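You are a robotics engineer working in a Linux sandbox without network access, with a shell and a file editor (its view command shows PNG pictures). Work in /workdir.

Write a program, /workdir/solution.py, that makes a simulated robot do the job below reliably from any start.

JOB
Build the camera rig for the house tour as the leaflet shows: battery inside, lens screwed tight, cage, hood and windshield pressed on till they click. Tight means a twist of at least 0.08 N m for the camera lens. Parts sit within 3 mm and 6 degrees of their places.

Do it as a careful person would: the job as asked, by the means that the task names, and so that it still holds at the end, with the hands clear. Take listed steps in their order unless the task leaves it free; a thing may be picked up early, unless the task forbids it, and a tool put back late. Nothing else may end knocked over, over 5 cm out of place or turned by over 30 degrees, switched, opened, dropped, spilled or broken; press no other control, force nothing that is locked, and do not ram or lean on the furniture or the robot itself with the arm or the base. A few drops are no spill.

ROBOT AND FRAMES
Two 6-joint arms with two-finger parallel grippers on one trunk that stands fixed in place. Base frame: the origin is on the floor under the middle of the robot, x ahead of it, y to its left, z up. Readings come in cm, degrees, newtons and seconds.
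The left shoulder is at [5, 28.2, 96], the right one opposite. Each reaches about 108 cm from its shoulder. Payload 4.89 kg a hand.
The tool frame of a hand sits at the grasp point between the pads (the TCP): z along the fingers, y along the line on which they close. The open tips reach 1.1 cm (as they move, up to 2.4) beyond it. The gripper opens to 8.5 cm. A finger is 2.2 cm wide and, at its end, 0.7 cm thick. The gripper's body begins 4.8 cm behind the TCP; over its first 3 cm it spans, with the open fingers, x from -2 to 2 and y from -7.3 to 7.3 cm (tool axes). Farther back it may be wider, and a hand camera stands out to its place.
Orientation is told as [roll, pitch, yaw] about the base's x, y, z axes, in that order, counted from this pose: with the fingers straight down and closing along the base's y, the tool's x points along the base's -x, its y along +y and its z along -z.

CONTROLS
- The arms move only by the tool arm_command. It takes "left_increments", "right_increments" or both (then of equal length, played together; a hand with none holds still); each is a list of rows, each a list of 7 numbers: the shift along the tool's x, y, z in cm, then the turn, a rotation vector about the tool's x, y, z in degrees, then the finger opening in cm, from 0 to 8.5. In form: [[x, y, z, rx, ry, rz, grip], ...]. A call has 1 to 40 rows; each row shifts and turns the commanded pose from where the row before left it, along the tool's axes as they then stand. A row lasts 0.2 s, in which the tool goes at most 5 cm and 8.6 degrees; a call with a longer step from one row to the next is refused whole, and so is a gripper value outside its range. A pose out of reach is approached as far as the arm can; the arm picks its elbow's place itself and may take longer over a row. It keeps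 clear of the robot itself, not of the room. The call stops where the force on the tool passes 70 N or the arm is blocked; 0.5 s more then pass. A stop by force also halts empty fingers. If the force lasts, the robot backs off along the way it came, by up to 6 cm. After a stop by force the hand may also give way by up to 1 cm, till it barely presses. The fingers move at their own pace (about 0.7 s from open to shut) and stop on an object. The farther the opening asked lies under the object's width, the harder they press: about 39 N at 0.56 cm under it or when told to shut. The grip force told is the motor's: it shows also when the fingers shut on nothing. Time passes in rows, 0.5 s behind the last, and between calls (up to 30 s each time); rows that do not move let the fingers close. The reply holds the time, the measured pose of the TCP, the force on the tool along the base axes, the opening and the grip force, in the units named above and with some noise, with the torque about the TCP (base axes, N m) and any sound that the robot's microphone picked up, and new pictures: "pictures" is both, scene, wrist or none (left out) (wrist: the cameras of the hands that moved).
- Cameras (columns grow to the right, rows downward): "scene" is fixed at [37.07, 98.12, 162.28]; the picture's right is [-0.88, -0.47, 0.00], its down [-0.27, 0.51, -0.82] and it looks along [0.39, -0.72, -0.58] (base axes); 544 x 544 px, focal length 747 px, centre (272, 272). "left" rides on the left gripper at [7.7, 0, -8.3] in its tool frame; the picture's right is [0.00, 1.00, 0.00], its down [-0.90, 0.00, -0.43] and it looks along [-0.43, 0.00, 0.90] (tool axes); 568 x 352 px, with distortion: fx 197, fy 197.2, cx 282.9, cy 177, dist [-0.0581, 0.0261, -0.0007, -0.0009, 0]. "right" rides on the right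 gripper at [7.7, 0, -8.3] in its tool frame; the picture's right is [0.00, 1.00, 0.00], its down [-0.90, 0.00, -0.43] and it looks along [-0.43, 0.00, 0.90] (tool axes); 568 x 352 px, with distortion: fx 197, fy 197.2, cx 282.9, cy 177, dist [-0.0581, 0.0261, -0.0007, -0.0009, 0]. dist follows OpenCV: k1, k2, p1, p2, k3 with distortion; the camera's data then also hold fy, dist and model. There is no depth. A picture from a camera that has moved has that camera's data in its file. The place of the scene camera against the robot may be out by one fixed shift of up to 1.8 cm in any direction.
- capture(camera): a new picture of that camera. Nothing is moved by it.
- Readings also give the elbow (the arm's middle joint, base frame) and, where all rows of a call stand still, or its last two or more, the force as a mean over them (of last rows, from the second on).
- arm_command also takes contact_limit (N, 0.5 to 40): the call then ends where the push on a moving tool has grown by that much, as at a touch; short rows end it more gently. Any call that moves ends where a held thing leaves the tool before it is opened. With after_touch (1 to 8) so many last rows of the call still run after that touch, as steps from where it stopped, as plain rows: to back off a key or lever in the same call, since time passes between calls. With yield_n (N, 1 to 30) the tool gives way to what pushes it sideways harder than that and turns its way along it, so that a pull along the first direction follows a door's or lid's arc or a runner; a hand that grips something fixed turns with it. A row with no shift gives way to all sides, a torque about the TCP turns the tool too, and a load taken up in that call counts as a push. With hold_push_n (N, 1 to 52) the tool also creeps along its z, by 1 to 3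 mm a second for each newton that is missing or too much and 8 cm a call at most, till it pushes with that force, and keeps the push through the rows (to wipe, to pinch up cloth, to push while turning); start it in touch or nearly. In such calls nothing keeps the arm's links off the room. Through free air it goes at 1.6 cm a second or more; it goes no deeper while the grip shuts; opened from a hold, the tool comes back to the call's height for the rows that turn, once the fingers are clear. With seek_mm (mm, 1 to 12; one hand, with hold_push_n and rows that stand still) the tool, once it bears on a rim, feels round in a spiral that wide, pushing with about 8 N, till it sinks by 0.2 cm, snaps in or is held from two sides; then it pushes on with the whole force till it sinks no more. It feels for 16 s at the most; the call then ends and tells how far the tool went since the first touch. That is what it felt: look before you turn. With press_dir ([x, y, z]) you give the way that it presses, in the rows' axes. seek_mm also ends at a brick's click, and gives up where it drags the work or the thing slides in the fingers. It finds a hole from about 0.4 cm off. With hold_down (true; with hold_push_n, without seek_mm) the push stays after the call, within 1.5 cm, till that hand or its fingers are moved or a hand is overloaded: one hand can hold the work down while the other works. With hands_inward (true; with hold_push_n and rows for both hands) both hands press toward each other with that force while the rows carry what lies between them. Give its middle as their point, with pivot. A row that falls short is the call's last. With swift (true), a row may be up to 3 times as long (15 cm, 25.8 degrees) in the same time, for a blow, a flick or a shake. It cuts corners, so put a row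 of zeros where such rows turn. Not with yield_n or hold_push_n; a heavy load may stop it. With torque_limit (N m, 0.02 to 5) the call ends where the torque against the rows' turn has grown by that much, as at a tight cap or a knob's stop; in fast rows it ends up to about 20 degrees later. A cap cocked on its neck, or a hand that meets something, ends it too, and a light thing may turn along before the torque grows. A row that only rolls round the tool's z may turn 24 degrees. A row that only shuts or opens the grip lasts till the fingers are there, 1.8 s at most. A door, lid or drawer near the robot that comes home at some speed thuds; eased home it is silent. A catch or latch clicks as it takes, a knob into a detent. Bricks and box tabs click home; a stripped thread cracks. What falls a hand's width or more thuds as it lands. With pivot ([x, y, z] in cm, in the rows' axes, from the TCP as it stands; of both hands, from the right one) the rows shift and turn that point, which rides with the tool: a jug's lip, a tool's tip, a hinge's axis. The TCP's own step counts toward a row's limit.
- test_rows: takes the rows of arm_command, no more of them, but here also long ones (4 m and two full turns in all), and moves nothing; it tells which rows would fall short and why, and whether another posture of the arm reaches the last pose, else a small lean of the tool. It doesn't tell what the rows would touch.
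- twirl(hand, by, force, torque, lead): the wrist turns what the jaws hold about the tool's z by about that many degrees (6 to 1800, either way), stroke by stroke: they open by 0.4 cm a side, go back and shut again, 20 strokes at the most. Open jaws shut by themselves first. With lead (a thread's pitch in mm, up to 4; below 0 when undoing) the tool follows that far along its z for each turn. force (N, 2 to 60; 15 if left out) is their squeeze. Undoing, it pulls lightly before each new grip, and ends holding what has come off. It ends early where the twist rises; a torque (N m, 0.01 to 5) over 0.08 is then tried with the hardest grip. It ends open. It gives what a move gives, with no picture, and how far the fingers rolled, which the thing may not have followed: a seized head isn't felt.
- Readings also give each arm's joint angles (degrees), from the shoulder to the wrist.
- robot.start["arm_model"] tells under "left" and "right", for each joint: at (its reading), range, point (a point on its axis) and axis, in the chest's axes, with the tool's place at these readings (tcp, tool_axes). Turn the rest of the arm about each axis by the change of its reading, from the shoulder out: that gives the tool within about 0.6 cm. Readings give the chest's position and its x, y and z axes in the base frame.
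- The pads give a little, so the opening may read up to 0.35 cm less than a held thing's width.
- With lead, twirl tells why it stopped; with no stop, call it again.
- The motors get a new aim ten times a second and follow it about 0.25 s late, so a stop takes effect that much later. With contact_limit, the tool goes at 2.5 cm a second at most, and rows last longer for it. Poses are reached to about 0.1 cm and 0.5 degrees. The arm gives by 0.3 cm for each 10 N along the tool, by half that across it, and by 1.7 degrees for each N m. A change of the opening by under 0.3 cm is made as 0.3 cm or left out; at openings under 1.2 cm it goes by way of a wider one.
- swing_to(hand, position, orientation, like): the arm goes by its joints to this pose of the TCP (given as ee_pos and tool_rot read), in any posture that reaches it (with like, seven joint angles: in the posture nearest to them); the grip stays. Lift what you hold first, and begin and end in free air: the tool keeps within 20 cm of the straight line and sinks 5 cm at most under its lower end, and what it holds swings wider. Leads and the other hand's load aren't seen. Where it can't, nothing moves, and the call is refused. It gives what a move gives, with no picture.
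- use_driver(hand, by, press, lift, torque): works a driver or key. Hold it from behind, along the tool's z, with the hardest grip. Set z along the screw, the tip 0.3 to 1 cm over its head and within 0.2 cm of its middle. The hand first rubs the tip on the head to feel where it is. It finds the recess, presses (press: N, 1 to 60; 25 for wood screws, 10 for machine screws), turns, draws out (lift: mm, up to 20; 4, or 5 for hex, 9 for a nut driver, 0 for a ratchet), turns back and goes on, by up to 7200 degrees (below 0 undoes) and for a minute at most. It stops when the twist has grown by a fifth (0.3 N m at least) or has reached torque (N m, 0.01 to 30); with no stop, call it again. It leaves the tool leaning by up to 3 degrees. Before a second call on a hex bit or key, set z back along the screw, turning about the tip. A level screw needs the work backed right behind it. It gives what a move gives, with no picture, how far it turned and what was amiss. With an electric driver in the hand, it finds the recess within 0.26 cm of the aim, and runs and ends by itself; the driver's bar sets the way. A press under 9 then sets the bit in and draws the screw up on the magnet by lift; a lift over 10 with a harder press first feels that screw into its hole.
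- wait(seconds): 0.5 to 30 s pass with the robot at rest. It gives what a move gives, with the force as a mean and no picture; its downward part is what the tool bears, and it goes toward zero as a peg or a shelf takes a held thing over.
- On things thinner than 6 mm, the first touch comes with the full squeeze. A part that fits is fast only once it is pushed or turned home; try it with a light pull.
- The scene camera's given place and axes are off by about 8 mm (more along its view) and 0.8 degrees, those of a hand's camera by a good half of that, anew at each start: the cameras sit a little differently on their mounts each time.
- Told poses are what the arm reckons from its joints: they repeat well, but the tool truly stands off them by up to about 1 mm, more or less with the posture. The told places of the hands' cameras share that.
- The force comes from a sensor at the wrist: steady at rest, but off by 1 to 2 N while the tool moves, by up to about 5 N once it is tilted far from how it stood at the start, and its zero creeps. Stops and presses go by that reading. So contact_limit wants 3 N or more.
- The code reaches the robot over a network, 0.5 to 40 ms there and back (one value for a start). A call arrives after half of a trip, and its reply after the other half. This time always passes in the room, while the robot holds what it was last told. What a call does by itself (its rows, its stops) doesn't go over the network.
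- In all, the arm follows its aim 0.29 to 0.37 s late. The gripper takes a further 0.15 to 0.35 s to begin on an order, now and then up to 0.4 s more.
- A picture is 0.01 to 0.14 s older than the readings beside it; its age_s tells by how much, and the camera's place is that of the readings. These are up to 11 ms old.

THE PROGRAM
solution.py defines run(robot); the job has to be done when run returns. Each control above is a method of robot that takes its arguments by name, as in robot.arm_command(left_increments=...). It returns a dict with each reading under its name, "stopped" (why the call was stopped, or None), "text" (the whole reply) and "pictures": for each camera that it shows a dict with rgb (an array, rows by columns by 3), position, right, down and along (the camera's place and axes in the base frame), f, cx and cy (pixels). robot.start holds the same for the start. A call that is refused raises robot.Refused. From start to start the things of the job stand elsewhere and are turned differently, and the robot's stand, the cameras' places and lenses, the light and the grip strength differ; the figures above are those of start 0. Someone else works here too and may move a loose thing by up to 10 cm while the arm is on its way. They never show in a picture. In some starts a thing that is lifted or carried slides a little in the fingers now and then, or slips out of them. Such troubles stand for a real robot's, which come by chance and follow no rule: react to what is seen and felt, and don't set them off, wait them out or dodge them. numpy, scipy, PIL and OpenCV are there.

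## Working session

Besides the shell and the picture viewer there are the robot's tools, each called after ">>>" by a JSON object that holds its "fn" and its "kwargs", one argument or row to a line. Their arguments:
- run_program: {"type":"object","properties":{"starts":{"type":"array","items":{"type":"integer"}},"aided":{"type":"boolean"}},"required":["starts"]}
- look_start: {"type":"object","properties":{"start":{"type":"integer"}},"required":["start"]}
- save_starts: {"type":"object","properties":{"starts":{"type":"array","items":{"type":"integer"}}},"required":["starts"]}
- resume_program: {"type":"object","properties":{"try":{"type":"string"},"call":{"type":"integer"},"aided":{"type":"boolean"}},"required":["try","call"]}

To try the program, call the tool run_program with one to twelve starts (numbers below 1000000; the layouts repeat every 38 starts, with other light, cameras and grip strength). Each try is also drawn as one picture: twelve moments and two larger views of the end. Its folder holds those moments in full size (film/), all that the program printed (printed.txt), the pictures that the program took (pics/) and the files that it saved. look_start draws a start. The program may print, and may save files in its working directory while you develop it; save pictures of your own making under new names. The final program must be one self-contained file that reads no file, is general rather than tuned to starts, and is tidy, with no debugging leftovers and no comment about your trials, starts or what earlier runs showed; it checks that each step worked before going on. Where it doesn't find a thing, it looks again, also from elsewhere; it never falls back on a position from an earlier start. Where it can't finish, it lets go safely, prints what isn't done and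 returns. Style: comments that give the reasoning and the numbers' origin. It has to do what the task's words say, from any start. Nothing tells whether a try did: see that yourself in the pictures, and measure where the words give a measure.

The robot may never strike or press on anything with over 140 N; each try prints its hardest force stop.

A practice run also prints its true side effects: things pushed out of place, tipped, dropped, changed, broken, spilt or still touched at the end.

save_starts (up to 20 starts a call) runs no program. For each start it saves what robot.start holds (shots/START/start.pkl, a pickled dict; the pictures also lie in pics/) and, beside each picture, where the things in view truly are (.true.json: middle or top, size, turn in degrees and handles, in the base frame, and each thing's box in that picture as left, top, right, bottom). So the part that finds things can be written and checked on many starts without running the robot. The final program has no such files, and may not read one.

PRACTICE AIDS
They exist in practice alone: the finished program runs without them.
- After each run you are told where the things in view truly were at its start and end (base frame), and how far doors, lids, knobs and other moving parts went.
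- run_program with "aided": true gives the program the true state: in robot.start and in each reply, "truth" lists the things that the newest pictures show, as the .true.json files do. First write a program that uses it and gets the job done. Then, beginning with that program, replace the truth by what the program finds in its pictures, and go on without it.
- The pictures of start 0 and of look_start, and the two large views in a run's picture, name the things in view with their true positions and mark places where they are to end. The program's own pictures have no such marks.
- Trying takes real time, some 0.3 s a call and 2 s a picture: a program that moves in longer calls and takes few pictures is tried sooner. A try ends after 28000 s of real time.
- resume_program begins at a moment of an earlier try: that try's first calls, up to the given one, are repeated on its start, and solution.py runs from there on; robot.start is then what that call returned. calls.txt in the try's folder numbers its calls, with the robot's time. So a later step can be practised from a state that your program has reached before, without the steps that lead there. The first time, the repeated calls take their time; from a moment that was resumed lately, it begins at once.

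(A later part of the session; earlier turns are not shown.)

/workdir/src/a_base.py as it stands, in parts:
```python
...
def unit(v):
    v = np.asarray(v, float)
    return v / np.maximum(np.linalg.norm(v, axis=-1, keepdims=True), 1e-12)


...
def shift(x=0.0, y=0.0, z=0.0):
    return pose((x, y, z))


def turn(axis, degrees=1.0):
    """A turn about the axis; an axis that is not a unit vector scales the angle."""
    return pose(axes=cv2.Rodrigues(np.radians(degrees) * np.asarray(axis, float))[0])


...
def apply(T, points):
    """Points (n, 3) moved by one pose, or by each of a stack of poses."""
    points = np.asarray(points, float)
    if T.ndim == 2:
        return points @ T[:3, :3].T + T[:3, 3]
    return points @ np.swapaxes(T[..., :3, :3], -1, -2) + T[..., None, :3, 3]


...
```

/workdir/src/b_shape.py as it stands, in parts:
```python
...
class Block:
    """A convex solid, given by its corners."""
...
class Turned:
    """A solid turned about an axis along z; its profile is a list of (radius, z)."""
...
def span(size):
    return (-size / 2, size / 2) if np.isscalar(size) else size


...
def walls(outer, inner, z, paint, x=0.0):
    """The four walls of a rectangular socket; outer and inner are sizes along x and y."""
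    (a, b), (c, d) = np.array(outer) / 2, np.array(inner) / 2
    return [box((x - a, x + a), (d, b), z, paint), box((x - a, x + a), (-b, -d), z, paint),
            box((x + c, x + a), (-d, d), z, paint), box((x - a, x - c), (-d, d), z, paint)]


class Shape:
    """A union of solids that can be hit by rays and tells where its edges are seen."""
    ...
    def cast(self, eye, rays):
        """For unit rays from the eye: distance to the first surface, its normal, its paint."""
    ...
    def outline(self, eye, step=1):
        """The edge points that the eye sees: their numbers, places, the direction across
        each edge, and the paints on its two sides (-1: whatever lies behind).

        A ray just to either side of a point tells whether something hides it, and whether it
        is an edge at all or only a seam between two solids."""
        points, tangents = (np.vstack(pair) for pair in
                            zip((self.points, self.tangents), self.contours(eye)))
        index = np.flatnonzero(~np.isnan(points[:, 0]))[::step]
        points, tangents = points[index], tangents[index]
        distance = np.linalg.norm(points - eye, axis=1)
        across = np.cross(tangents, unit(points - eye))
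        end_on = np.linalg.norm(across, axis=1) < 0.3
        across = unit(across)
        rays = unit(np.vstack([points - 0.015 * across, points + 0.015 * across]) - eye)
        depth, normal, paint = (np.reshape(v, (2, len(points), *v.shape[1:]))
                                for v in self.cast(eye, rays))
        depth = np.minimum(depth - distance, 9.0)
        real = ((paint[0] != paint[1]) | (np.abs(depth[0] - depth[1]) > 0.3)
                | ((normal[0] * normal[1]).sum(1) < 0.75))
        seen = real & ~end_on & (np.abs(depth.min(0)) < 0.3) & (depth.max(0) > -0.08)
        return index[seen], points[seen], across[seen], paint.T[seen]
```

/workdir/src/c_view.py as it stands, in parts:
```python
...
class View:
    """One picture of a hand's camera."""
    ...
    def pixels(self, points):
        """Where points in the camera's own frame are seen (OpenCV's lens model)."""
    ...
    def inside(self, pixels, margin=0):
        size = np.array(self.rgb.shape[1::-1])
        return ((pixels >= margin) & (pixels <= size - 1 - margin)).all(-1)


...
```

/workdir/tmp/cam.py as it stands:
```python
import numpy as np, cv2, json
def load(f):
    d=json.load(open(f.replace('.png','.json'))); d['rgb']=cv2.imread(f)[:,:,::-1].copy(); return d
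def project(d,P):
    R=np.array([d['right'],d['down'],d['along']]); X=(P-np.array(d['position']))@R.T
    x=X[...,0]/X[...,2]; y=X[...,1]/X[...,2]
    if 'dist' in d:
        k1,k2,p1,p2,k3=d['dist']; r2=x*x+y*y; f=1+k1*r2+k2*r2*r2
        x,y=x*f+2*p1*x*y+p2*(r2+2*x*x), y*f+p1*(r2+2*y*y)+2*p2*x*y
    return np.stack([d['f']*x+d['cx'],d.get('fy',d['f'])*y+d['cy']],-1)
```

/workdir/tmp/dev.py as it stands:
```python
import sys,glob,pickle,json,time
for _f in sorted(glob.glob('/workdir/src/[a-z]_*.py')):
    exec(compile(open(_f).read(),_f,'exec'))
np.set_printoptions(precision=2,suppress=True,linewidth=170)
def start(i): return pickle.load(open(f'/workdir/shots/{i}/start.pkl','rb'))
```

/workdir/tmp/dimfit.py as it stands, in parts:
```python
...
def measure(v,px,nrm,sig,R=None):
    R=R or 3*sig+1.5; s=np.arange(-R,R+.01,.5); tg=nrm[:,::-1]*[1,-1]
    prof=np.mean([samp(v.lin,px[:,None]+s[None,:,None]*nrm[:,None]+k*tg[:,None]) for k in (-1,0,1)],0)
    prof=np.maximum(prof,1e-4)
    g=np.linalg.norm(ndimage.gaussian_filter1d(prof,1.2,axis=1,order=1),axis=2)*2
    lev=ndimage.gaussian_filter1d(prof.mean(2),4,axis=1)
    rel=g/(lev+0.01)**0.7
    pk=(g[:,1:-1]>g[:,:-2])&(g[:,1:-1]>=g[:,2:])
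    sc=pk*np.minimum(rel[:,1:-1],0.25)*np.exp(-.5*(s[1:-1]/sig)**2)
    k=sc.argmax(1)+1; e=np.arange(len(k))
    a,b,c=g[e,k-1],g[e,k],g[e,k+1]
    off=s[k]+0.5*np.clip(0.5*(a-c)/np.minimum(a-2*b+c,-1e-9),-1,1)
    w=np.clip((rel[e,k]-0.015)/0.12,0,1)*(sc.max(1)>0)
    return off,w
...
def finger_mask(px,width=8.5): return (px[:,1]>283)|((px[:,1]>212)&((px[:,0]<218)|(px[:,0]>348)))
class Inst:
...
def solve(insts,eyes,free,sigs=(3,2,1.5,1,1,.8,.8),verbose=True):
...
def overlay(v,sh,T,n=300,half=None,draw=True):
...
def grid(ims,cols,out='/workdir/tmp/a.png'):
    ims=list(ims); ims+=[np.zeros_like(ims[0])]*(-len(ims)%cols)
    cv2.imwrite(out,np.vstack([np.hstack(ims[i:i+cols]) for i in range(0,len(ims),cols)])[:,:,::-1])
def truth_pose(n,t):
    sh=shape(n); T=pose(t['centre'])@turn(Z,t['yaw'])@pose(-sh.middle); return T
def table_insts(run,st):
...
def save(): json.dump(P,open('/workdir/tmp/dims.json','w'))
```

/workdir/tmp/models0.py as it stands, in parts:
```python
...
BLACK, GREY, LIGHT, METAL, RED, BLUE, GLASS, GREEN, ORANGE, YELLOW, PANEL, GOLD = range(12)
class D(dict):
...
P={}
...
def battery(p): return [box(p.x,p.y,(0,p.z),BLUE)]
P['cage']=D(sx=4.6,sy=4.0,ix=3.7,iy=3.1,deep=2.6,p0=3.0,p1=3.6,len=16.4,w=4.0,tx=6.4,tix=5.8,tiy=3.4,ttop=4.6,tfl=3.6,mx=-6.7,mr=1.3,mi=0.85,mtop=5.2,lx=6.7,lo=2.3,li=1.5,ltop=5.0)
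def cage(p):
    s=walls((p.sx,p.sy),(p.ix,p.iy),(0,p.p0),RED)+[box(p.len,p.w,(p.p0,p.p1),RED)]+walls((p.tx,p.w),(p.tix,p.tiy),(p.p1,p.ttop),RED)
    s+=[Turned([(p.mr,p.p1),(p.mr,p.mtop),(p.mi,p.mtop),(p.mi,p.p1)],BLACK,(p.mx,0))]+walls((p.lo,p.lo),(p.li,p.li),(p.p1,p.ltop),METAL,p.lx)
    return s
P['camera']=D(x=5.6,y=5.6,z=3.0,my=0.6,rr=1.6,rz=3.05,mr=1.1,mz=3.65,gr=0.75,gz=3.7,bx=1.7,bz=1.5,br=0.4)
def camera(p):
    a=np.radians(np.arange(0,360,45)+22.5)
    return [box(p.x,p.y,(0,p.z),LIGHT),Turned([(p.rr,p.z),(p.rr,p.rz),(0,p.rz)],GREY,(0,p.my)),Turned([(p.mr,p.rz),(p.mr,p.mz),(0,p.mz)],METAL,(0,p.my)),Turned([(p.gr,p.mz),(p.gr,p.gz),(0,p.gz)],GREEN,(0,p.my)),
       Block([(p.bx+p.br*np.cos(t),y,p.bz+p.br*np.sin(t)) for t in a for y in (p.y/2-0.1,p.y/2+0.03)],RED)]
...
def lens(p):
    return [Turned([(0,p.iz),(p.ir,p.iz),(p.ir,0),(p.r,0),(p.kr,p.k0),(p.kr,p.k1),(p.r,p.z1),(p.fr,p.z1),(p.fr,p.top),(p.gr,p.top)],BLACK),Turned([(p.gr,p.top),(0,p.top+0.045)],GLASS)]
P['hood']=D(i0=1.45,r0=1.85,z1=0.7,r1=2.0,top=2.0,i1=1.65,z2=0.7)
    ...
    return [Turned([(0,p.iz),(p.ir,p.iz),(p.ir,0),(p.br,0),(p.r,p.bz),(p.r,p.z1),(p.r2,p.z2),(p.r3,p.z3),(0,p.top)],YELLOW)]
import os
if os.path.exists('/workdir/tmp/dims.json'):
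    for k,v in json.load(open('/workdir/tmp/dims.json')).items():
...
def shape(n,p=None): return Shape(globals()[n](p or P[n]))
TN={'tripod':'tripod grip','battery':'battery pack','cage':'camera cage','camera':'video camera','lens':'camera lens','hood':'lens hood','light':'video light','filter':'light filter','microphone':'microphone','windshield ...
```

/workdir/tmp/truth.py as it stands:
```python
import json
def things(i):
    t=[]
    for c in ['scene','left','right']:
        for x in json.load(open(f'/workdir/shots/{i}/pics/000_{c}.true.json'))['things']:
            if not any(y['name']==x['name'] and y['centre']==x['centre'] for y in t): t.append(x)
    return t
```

View /workdir/tmp/a.png

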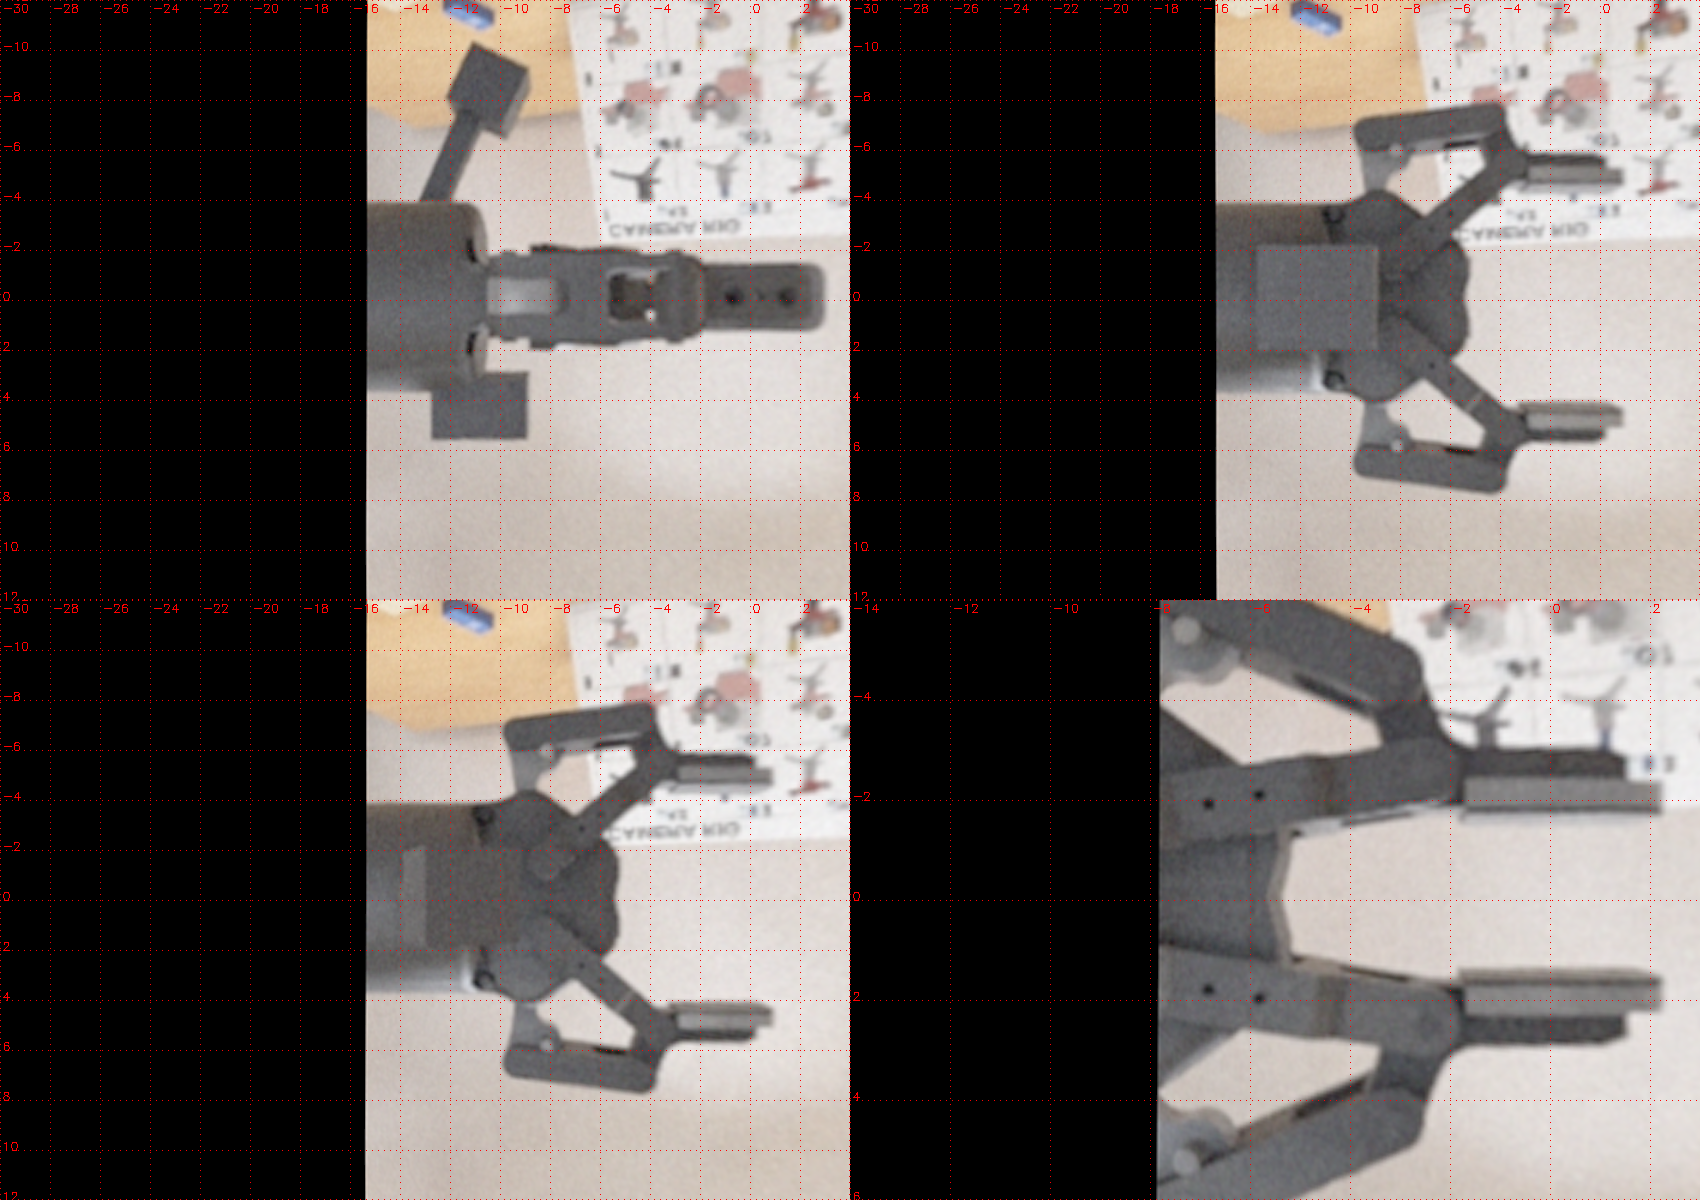

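View /workdir/tmp/b.png

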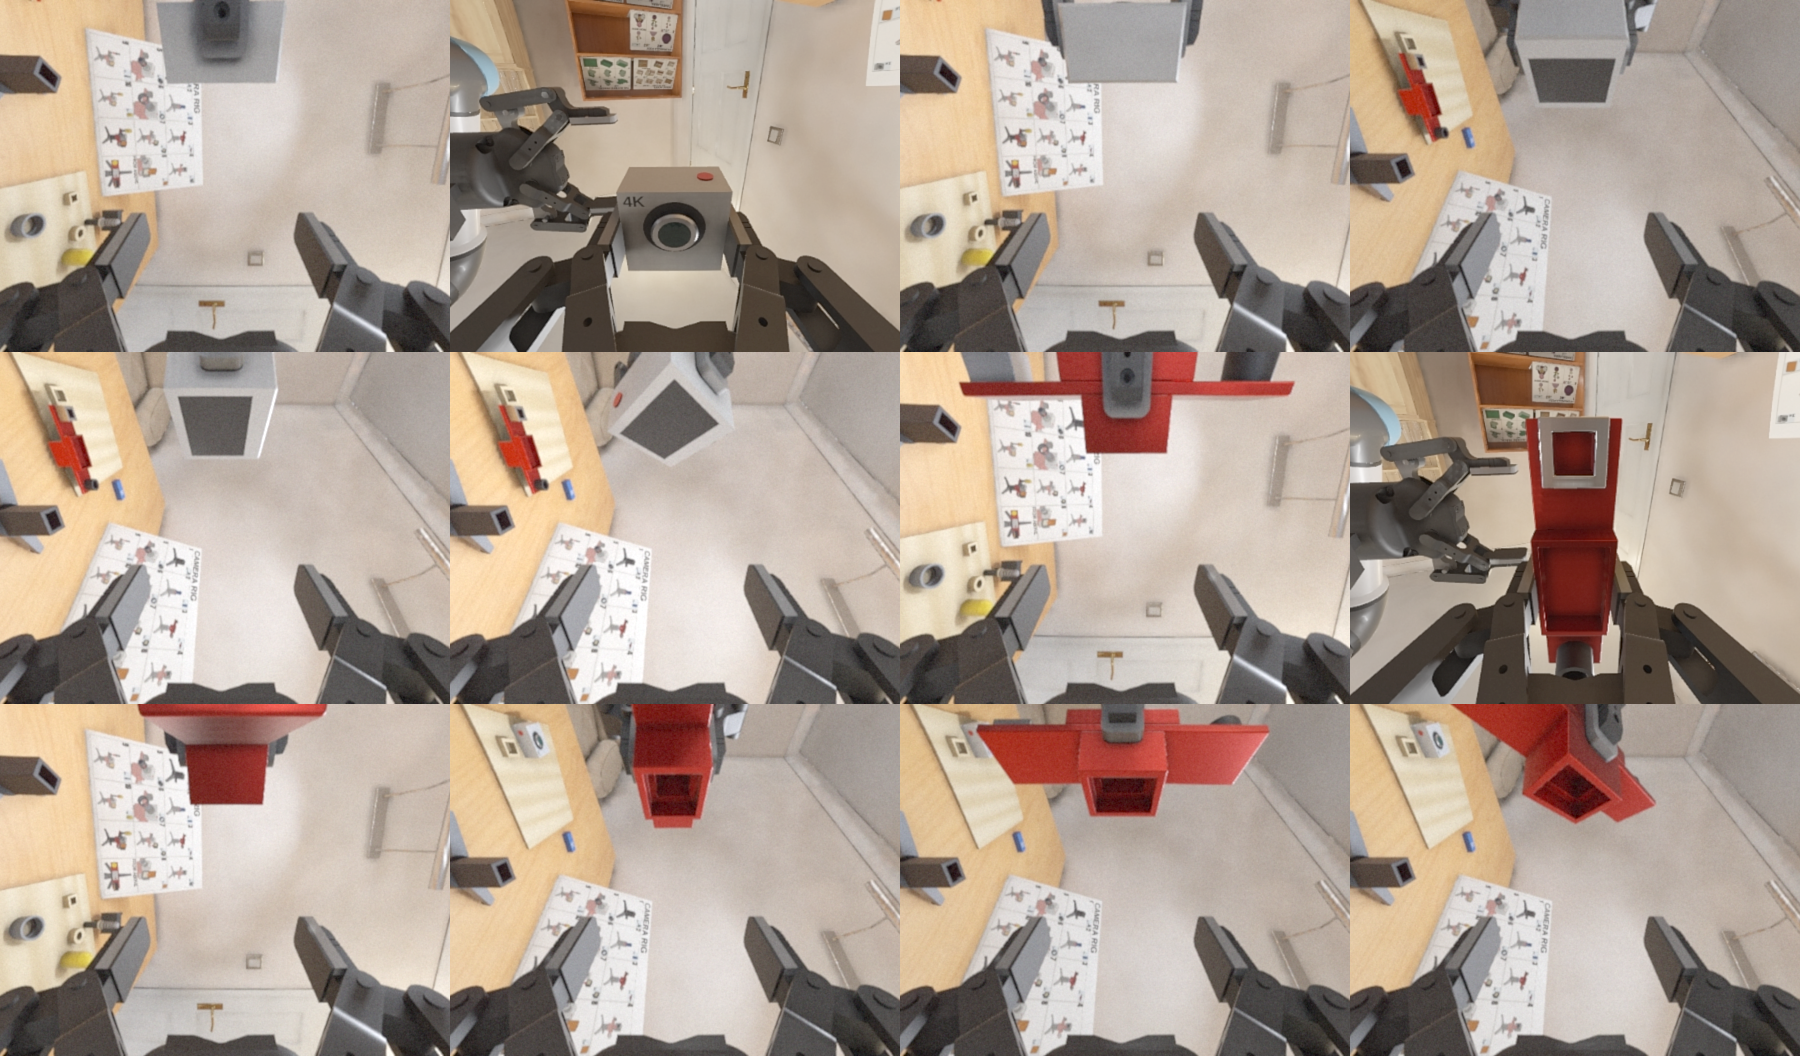

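```bash
cd /workdir/tmp; python3 - <<'E'
import re
s=open('models0.py').read()
s=s.replace("P['cage']=D(sx=4.6,sy=4.0,ix=3.7,iy=3.1,deep=2.6,p0=3.0,p1=3.6,len=16.4,w=4.0,","P['cage']=D(sx=4.5,sy=3.9,ix=3.7,iy=3.1,deep=1.0,jx=2.8,jy=2.2,p0=3.1,p1=3.6,len=16.4,w=3.7,tw=4.0,")
s=s.replace("s=walls((p.sx,p.sy),(p.ix,p.iy),(0,p.p0),RED)+[box(p.len,p.w,(p.p0,p.p1),RED)]+walls((p.tx,p.w),","s=walls((p.sx,p.sy),(p.ix,p.iy),(0,p.p0),RED)+walls((p.ix,p.iy),(p.jx,p.jy),(p.deep,p.p0),RED)+[box(p.len,p.w,(p.p0,p.p1),RED)]+walls((p.tx,p.tw),")
s=s.replace("bz=1.5,br=0.4)","bz=1.5,br=0.4,sx=4.6,s0=-1.4,s1=2.2)").replace("return [box(p.x,p.y,(0,p.z),LIGHT),","return [box(p.x,p.y,(0,p.z),LIGHT),box(p.sx,(p.s0,p.s1),(-0.02,0),BLACK),")
s=s.replace("import os\n","""P['pad']=D(w=2.2,t=0.68,len=3.75,c=0.35,bw=1.5,bt=1.25,b0=0.65,b1=1.2,bc=0.9)
def pad(p):
    return [Block([(g*x,y,z) for g in (1,-1) for y in (0,p.t) for x,z in ((p.w/2,-p.len),(p.w/2,-p.c*1.6),(p.w/2-p.c*.47,-p.c*.47),(p.w/2-p.c*1.6,0))],GREY),
      Block([(x,y,z) for x in span(p.bw) for y,z in ((p.t,-p.len),(p.bt,-p.len),(p.bt,-p.b1),(p.bc,-p.b0),(p.t,-p.b0))],BLACK)]
def tip(w): return -3.285+np.sqrt(32.66-(w/2-0.58)**2)
def gripper(w):
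    t=tip(w); s=[box(4,7.6,(-12,-5.0),BLACK)]
    for g in (1,-1):
        s+=[box(2.3,(g*w/2,g*(w/2+1.3)),(t-3.75,t+.05),BLACK),
            Block([(x,g*y,z) for x in (-2,2) for y,z in ((w/2-.1,t-4.6),(w/2+.2,t-3.8),(w/2+1.5,t-3.7),(w/2+3.3,t-4.9),(7.2,-10),(1,-8.5))],BLACK)]
    return Shape(s)
import os
""")
open('models0.py','w').write(s)
E
cat > t3.py <<'E'
from dimfit import *
def occ_gripper(T,w):
    G=gripper(w)
    def f(v,pc,px):
        C=inv(T)@v.pose; d=np.linalg.norm(pc,axis=1); out=np.zeros(len(pc),bool)
        for o in ((0,0,0),(.1,0,0),(-.1,0,0),(0,.1,0),(0,-.1,0)):
            out|=G.cast(C[:3,3],unit(pc+o)@C[:3,:3].T)[0]<d+3
        return out
    return f
def load_all():
    I1,E1=table_insts('/workdir/runs/007_start20',20)
    I2,E2=table_insts('/workdir/runs/007_start14',14)
    eyes=dict(zip(('left','right'),E2))
    run='/workdir/runs/009_start14'
    log=json.load(open(run+'/log.json')); fs=sorted(glob.glob(run+'/pics/*.png'))[3:]
    T={t['name']:t for t in things(14)}
    I3=[]
    for n,tn in TN.items():
        for h in eyes:
            obs=[(View(camio.load(f),eyes[h]),np.eye(4),lambda v,pc,px:finger_mask(px)) for f,l in zip(fs,log) if l[0]=='T'+tn and l[1]==h]
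            if len(obs)>2 and T[tn]['tilt']<5: I3.append(Inst(n,truth_pose(n,T[tn]),obs,[1,1,.03,.1 if n!='filter' else 5,.1,10]))
    Fi=[]
    for f,l in zip(fs,log):
        if l[0]=='fingers':
            v=View(camio.load(f),eyes[l[1]]); Tt=v.told@inv(CAMERA_MOUNT); w=l[4]
            for r in (0,180):
                def occ(v,pc,px): return px[:,1]>262
                Fi.append(Inst('pad',turn(Z,r)@shift(0,w/2,tip(w)),[(v,Tt,occ)],[.03,.1,.1,.3,.1,.1])); Fi[-1].w=w
    held={}
    for n,G in (('camera',None),('cage',None)):
        held[n]=[(View(camio.load(f),eyes[l[1]]),np.array(l[3]),occ_gripper(np.array(l[3]),l[4])) for f,l in zip(fs,log) if l[0]==TN[n]]
    return I1,E1,I2,E2,I3,Fi,held
if __name__=='__main__':
    I1,E1,I2,E2,I3,Fi,held=load_all()
    I=I1+I2+I3; E=E1+E2
    solve([i for i in I if i.name not in('tripod','cage')],E,{},sigs=(6,4,3,2,1.5,1,1),verbose=False)
    solve(I,[],{},sigs=(4,3,2,1.5),verbose=False)
    fr={n:'all' for n in P}
    fr['battery']=('x','y'); fr['tripod']=[k for k in P['tripod'] if k not in('r0','floor')]
    solve(I,E,fr,sigs=(1.5,1.5,1.2,1,1,.8,.8))
    solve(Fi,[],{},sigs=(3,2,1.5))
    solve(Fi,[],fr,sigs=(1.5,1,1,.8))
    for i in Fi: print(i.w,(inv(i.T0)@i.T)[:3,3],end='; ')
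    save(); pickle.dump([e.error for e in E],open('eyes.pkl','wb'))
    ims=[]
    for i in I3:
        ims+=[overlay(v,shape(i.name),i.T,300) for v,_,_ in i.obs[1:4]]
    ims+=[overlay(i.obs[0][0],shape(i.name),i.obs[0][1]@i.T,300) for i in Fi[::5]]
    grid(ims,6)
E
time python3 t3.py
```

```text
tripod n3039 w0.94 med0.23 | battery n694 w0.97 med0.14 | cage n3534 w0.95 med0.31 | camera n1931 w0.97 med0.15 | lens n1057 w0.97 med0.47 | light n1567 w0.97 med0.21 | filter n665 w0.93 med0.40 | microphone n536 w0.96 med0.18 | tripod n3082 w0.94 med0.17 | cage n3997 w0.96 med0.31 | camera n1918 w0.98 med0.16 | lens n1063 w0.95 med0.55 | hood n1219 w0.93 med0.33 | light n626 w0.96 med0.18 | filter n686 w0.93 med0.48 | microphone n489 w0.97 med0.22 | windshield n298 w0.92 med0.28 | tripod n2479 w0.95 med0.13 | tripod n2479 w0.95 med0.19 | cage n4321 w0.94 med0.29 | camera n2005 w0.95 med0.15 | lens n1094 w0.97 med0.48 | hood n1219 w0.93 med0.35 | light n658 w0.96 med0.25 | filter n704 w0.90 med0.48 | microphone n556 w0.98 med0.27 | windshield n330 w0.91 med0.20
eye [-0.2  -0.34  0.01] [-0.34  0.06 -0.13]
eye [0.03 0.18 0.46] [0.72 0.38 0.16]
eye [-0.06  0.17  0.11] [0.19 0.01 0.08]
eye [0.04 0.03 0.51] [-0.45  0.16  0.05]
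battery x=2.41 y=1.80
cage sx=4.59 sy=3.99 ix=3.70? iy=3.19? deep=1.00? jx=2.80? jy=2.20? p0=3.35 p1=3.35 len=16.42 w=3.94 tw=3.97 tx=6.47 tix=5.74 tiy=3.33 ttop=4.54 tfl=3.60? mx=-6.71 mr=1.30 mi=0.90 mtop=5.16 lx=6.90 lo=2.38 li=1.51 ltop=4.94
camera x=5.61 y=5.51 z=3.20 my=0.55 rr=1.65 rz=3.21 mr=1.15 mz=3.68 gr=0.84 gz=3.73 bx=1.70? bz=1.58? br=0.53 sx=4.60? s0=-1.40? s1=2.20?
filter w=4.56 t=0.29 h=5.33 cx=0.38 cz=0.47?
hood i0=1.45 r0=1.86 z1=0.62? r1=2.05 top=1.98 i1=1.71 z2=0.73
lens ir=1.15? iz=0.70? r=1.65 k0=0.80? kr=1.72 k1=1.68? z1=2.38 fr=1.32 top=3.14 gr=1.23
light fx=1.40? fy=1.30? fz=2.14 w=5.39 back=1.11? face=-1.05? top=6.40 front=-1.75? slot=-1.46? sw=4.78? ow=4.04 sz=2.84? lz=2.83? pw=3.97 p0=2.88? p1=6.18?
microphone r=0.77 c0=3.86 c1=4.27 cr=1.10 hr=0.81 h=7.81 top=8.16 tr=0.60
tripod cx=3.57 cy=2.97 ix=2.55 iy=1.95 top=10.14 hub_r=2.41 hub_top=4.18 hub_bot=2.59 r1=9.21 w0=2.22 w1=1.41 z0=4.01 z1=1.28 t0=1.62 t1=0.69 fr=0.60? fat=8.80?
windshield ir=0.85? iz=3.50? br=1.43? bz=0.38? r=1.70 z1=4.04? r2=1.54 z2=4.79? r3=1.11? z3=5.38? top=5.70?
pad n69 w0.96 med0.43 | pad n69 w0.94 med0.55 | pad n85 w0.94 med0.35 | pad n84 w0.94 med0.36 | pad n92 w0.89 med0.28 | pad n92 w0.90 med0.28 | pad n97 w0.85 med0.20 | pad n96 w0.84 med0.22 | pad n100 w0.81 med0.34 | pad n101 w0.81 med0.19 | pad n101 w0.82 med0.35 | pad n85 w0.78 med0.52 | pad n79 w0.72 med1.21 | pad n79 w0.72 med0.90 | pad n66 w1.00 med0.74 | pad n63 w0.94 med0.57 | pad n82 w0.89 med0.63 | pad n80 w0.92 med0.38 | pad n88 w0.89 med0.35 | pad n89 w0.90 med0.26 | pad n92 w0.88 med0.34 | pad n92 w0.86 med0.25 | pad n96 w0.86 med0.32 | pad n95 w0.86 med0.31 | pad n85 w0.86 med0.50 | pad n96 w0.84 med0.40 | pad n75 w0.81 med0.70 | pad n75 w0.81 med0.97
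pad n72 w0.96 med0.13 | pad n72 w0.94 med0.13 | pad n87 w0.89 med0.06 | pad n86 w0.94 med0.10 | pad n94 w0.87 med0.08 | pad n94 w0.86 med0.11 | pad n99 w0.84 med0.08 | pad n97 w0.83 med0.09 | pad n102 w0.80 med0.12 | pad n103 w0.80 med0.09 | pad n103 w0.82 med0.09 | pad n89 w0.79 med0.25 | pad n80 w0.73 med0.46 | pad n80 w0.72 med0.24 | pad n67 w0.89 med0.12 | pad n66 w0.94 med0.15 | pad n83 w0.87 med0.13 | pad n82 w0.93 med0.13 | pad n89 w0.88 med0.11 | pad n91 w0.89 med0.11 | pad n94 w0.87 med0.09 | pad n94 w0.87 med0.06 | pad n98 w0.86 med0.12 | pad n97 w0.86 med0.10 | pad n85 w0.85 med0.29 | pad n98 w0.84 med0.16 | pad n76 w0.65 med0.53 | pad n76 w0.80 med0.27
pad w=2.21 t=0.66 len=3.70 c=0.26 bw=1.49? bt=1.34 b0=0.66? b1=1.09? bc=1.12?
8.51 [ 0.    0.02 -0.01]; 8.51 [0.   0.03 0.01]; 7.04 [ 0.  0. -0.]; 7.04 [-0.    0.01  0.01]; 5.5 [-0.    0.02 -0.  ]; 5.5 [0.   0.03 0.  ]; 4.03 [0.   0.   0.01]; 4.03 [ 0.    0.02 -0.  ]; 2.53 [0. 0. 0.]; 2.53 [-0.    0.01  0.01]; 1.31 [ 0.    0.01 -0.01]; 1.31 [-0.    0.02 -0.  ]; 0.0 [-0.   -0.09 -0.  ]; 0.0 [ 0.   -0.08 -0.  ]; 8.51 [0.01 0.03 0.06]; 8.51 [-0.01  0.02  0.06]; 7.04 [0.01 0.01 0.06]; 7.04 [-0.01  0.01  0.06]; 5.5 [0.01 0.02 0.05]; 5.5 [-0.01  0.03  0.04]; 4.03 [0.01 0.   0.05]; 4.03 [-0.01  0.01  0.05]; 2.53 [0.01 0.   0.05]; 2.53 [-0.01  0.01  0.05]; 1.31 [0.01 0.   0.05]; 1.31 [-0.01  0.02  0.04]; 0.0 [-0.    0.04  0.05]; 0.0 [-0.   -0.07  0.05]; 
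real	0m20.451s
user	0m34.371s
sys	0m1.371s
```

View /workdir/tmp/a.png

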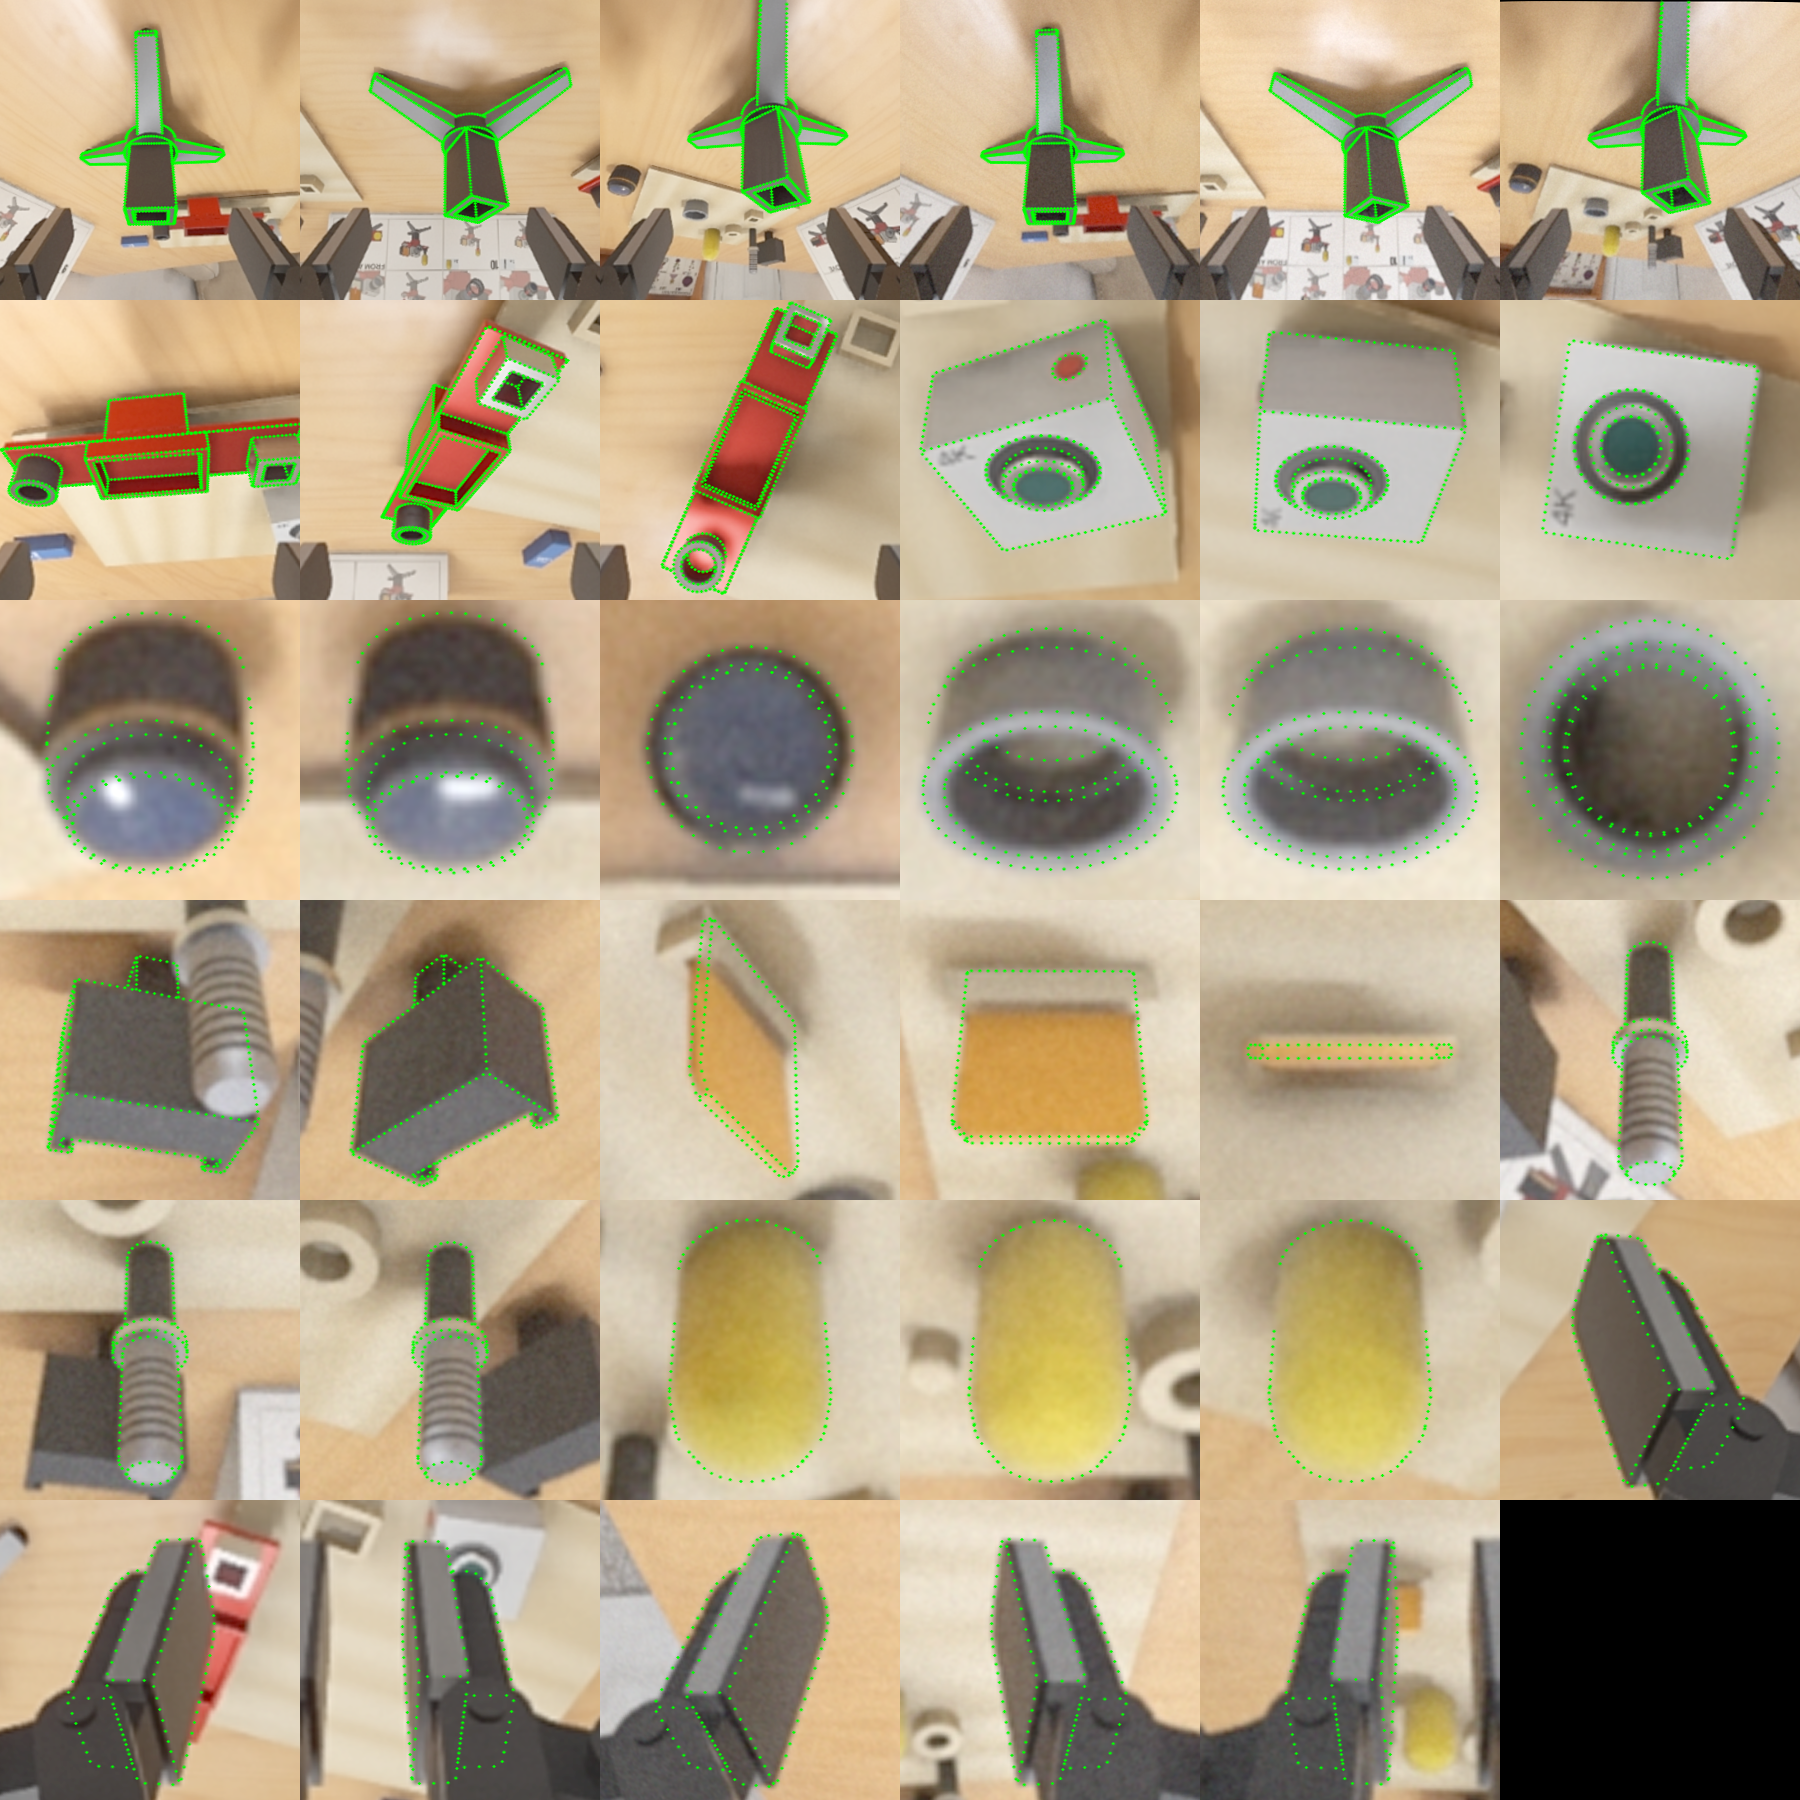

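```bash
cd /workdir/tmp; sed -i 's/points - 0.015 \* across, points + 0.015 \* across/points - 0.003 * across, points + 0.003 * across/' ../src/b_shape.py
python3 - <<'E'
import json
s=open('models0.py').read()
s=s.replace("""    return [Block([(g*x,y,z) for g in (1,-1) for y in (0,p.t) for x,z in ((p.w/2,-p.len),(p.w/2,-p.c*1.6),(p.w/2-p.c*.47,-p.c*.47),(p.w/2-p.c*1.6,0))],GREY),""",
"""    return [Block([(g*x,y,z) for g in (1,-1) for y in ys for x,z in ((p.w/2,-p.len),(p.w/2,-p.c*1.6),(p.w/2-p.c*.47,-p.c*.47),(p.w/2-p.c*1.6,0))],c) for ys,c in (((0,p.rub),BLACK),((p.rub,p.t),GREY))]+[Block([(x,y,z) for x in (-1.3,1.3) for y in (0.2,1.6) for z in (-p.len-.01,-6)],BLACK),""")
s=s.replace("P['pad']=D(","P['pad']=D(rub=0.13,")
s=s.replace("""    return [Turned([(0,p.iz),(p.ir,p.iz),(p.ir,0),(p.r,0),(p.kr,p.k0),(p.kr,p.k1),(p.r,p.z1),(p.fr,p.z1),(p.fr,p.top),(p.gr,p.top)],BLACK),Turned([(p.gr,p.top),(0,p.top+0.045)],GLASS)]""",
"""    return [Turned([(0,p.iz),(p.ir,p.iz),(p.ir,0),(p.r,0),(p.kr,p.k0),(p.kr,p.z1),(p.fr,p.z1),(p.fr,p.top),(p.gr,p.top)],BLACK),Turned([(p.gr,p.top),(0,p.top+0.045)],GLASS)]""")
open('models0.py','w').write(s)
d=json.load(open('dims.json')); d['cage'].update(p0=2.95,p1=3.35); d['lens'].update(kr=1.65,r=1.6,z1=2.3,top=2.95,fr=1.38,gr=1.15); d['camera'].update(rz=3.23); d['light'].update(sz=2.5)
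json.dump(d,open('dims.json','w'))
s=open('dimfit.py').read()
s=s.replace("GAM=2.2","GAM=1.0").replace("rel=g/(lev+0.01)**0.7","rel=g/(lev+0.1)").replace("np.minimum(rel[:,1:-1],0.25)","np.minimum(rel[:,1:-1],0.12)").replace("(rel[e,k]-0.015)/0.12","(rel[e,k]-0.015)/0.08")
open('dimfit.py','w').write(s)
E
cat > t4.py <<'E'
from t3 import *
I1,E1,I2,E2,I3,Fi,held=load_all(); E=E1+E2
for e,x in zip(E,pickle.load(open('eyes.pkl','rb'))): e.error=x
I=I1+I2+I3
for i in Fi: i.prior=np.array([.003,.01,.003,.02,.02,.02])*3
Fi=[i for i in Fi if i.w>2]
def best(name,obs,cands):
    out=[]
    for T in cands:
        it=Inst(name,T,obs); solve([it],[],{},sigs=(8,6,4,3,2,1.5,1),verbose=False); sc=[]
        for v,A,occ in obs:
            C=inv(v.pose)@A@it.T; idx,pts,ac,pa=shape(name).outline(inv(C)[:3,3]); pc=apply(C,pts); px=v.pixels(pc); ok=v.inside(px,5)&~occ(v,pc,px)
            off,w=measure(v,px[ok],unit(v.pixels(pc+0.01*ac@C[:3,:3].T)-px)[ok],1); sc+=list(w*(np.abs(off)<1))
        out.append((np.mean(sc),it))
    s,it=max(out,key=lambda t:t[0]); print(name,round(s,2),it.T[:3,3]); it.T0=it.T.copy(); return it
flip=turn(Y,180)
Hd=[best('camera',[o for o in held['camera'] if o[0].eye is E2[1]],[shift(z=3.2)@flip@turn(Z,a) for a in (0,180)]),
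    best('cage',[o for o in held['cage'] if o[0].eye is E2[1]],[shift(z=4.1)@flip@turn(Z,a) for a in (0,180)])]
run='/workdir/runs/008_start36'; e36={'left':Eye(),'right':Eye()}
log=json.load(open(run+'/log.json')); fs=sorted(glob.glob(run+'/pics/*.png'))[3:]
F36=[]
for f,l in zip(fs,log):
    if l[1]==l[2] and 1<l[4] and 'foam' not in l[0]:
        v=View(camio.load(f),e36[l[1]])
        for r in (0,180): F36.append(Inst('pad',turn(Z,r)@shift(0,l[4]/2,tip(l[4])),[(v,v.told@inv(CAMERA_MOUNT),lambda v,pc,px:px[:,1]>262)],[.01,.03,.01,.06,.06,.06]))
def hobs(n): return [(View(camio.load(f),e36[l[1]]),np.array(l[3]),occ_gripper(np.array(l[3]),l[4])) for f,l in zip(fs,log) if l[0]==TN[n] and l[1]!=l[2]]
H36=[best('light',hobs('light'),[shift(x,z=7.2)@flip@turn(Z,a) for a in (90,-90) for x in (-.3,.3)]),best('microphone',hobs('microphone'),[shift(z=8.5)@flip]),best('lens',hobs('lens'),[shift(z=4.3)@flip]),
     best('hood',hobs('hood'),[shift(z=2.4)@flip]),best('filter',hobs('filter'),[shift(z=5.5)@flip])]
solve(H36,[e36['left']],{},sigs=(3,2,2,1.5,1),verbose=False)
solve(I,[],{},sigs=(6,4,3,2,1.5,1),verbose=False)
fr={n:'all' for n in P}
fr['battery']=('x','y'); fr['tripod']=[k for k in P['tripod'] if k not in('r0','floor')]
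P['tripod']['top']=10.0
fr['tripod'].remove('top')
for it in I: it.T0[2,3]=round(it.T0[2,3]/0.4)*0.4 if False else (74.0 if it.T0[2,3]<74.4 else 74.8)
solve(I+Fi+Hd+H36,E+[e36['left']],fr,sigs=(1.5,1.5,1.2,1,1,.8,.8,.8))
save(); pickle.dump([e.error for e in E],open('eyes.pkl','wb'))
ims=[]
for i in Hd+H36:
    o=i.obs; ims+=[overlay(v,shape(i.name),A@i.T,300) for v,A,_ in (o[:5] if len(o)<6 else [o[0],o[2],o[3],o[5],o[6]])]
grid(ims,5)
E
time python3 t4.py 2>&1 | cut -c1-900
```

```text
camera 0.45 [-0.05  0.13  3.07]
cage 0.58 [-0.02  0.04  4.1 ]
light 0.34 [ 0.02 -0.18  7.41]
microphone 0.35 [0.4  0.04 8.61]
lens 0.36 [0.17 0.02 4.25]
hood 0.37 [ 0.06 -0.02  2.46]
filter 0.42 [ 0.49 -0.    5.59]
tripod n3033 w0.98 med0.22 | battery n693 w0.97 med0.13 | cage n3347 w0.97 med0.26 | camera n1908 w0.95 med0.14 | lens n1127 w0.99 med0.28 | light n1437 w0.99 med0.22 | filter n660 w0.91 med0.24 | microphone n750 w0.96 med0.22 | tripod n2994 w0.98 med0.16 | cage n3754 w0.97 med0.28 | camera n1910 w0.97 med0.16 | lens n1113 w0.97 med0.46 | hood n1270 w0.93 med0.36 | light n597 w0.99 med0.19 | filter n698 w0.93 med0.50 | microphone n692 w0.97 med0.26 | windshield n623 w0.80 med0.35 | tripod n2507 w0.98 med0.14 | tripod n2647 w0.98 med0.21 | cage n4052 w0.96 med0.28 | camera n1936 w0.93 med0.15 | lens n1127 w0.97 med0.51 | hood n1257 w0.96 med0.40 | light n631 w0.98 med0.28 | filter n718 w0.90 med0.38 | microphone n576 w0.97 med0.28 | windshield n568 w0.84 med0.25 | pad n112 w0.96 med0.09 | pad n111 w0.96 med0.07 | pad n128 w0.93 med0.05 | pad n127 w0.92 med0.07 | pad n134 w0.91 med0.06 | p
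eye [-0.2  -0.29 -0.04] [-0.25  0.06 -0.14]
eye [0.03 0.22 0.4 ] [0.78 0.39 0.2 ]
eye [-0.06  0.22  0.07] [0.3  0.01 0.02]
eye [0.04 0.11 0.41] [-0.29  0.15  0.02]
eye [-0.08 -0.07 -0.21] [-0.14 -0.32 -0.63]
battery x=2.39 y=1.79
cage sx=4.56 sy=3.98 ix=3.63 iy=3.04 deep=1.06 jx=2.82? jy=2.24? p0=2.85 p1=3.39 len=16.39 w=3.93 tw=3.97 tx=6.48 tix=5.73 tiy=3.33 ttop=4.56 tfl=3.60? mx=-6.72 mr=1.30 mi=0.86 mtop=5.17 lx=6.91 lo=2.38 li=1.47 ltop=4.97
camera x=5.63 y=5.54 z=3.19 my=0.55 rr=1.64 rz=3.20 mr=1.20 mz=3.61 gr=0.82 gz=3.72 bx=1.71? bz=1.57? br=0.52 sx=4.37 s0=-1.31 s1=2.36
filter w=4.59 t=0.24 h=5.34 cx=0.38 cz=0.50
hood i0=1.45 r0=1.81 z1=0.72 r1=2.05 top=2.00 i1=1.68 z2=0.80
lens ir=1.22 iz=0.65 r=1.61 k0=0.81? kr=1.68 k1=1.68? z1=2.28 fr=1.33 top=3.07 gr=1.10
light fx=1.36 fy=1.40 fz=2.16 w=5.36 back=1.16 face=-1.01 top=6.46 front=-1.69 slot=-1.41 sw=4.75 ow=4.09 sz=2.55? lz=2.89 pw=3.98 p0=2.86 p1=6.26
microphone r=0.76 c0=3.82 c1=4.25 cr=1.09 hr=0.81 h=7.85 top=8.18 tr=0.60
pad rub=0.15 w=2.19 t=0.67 len=3.76 c=0.30 bw=1.38? bt=1.35 b0=0.66? b1=1.16? bc=1.15?
tripod cx=3.55 cy=2.95 ix=2.50 iy=1.90 hub_r=2.40 hub_top=4.00 hub_bot=2.40 r1=9.23 w0=2.24 w1=1.42 z0=3.83 z1=1.08 t0=1.63 t1=0.68 fr=0.60? fat=8.80?
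windshield ir=0.85? iz=3.50? br=1.40? bz=0.42? r=1.69 z1=4.14? r2=1.55 z2=4.79? r3=1.18 z3=5.39 top=5.70?
real	0m31.546s
user	0m51.099s
sys	0m2.113s
```

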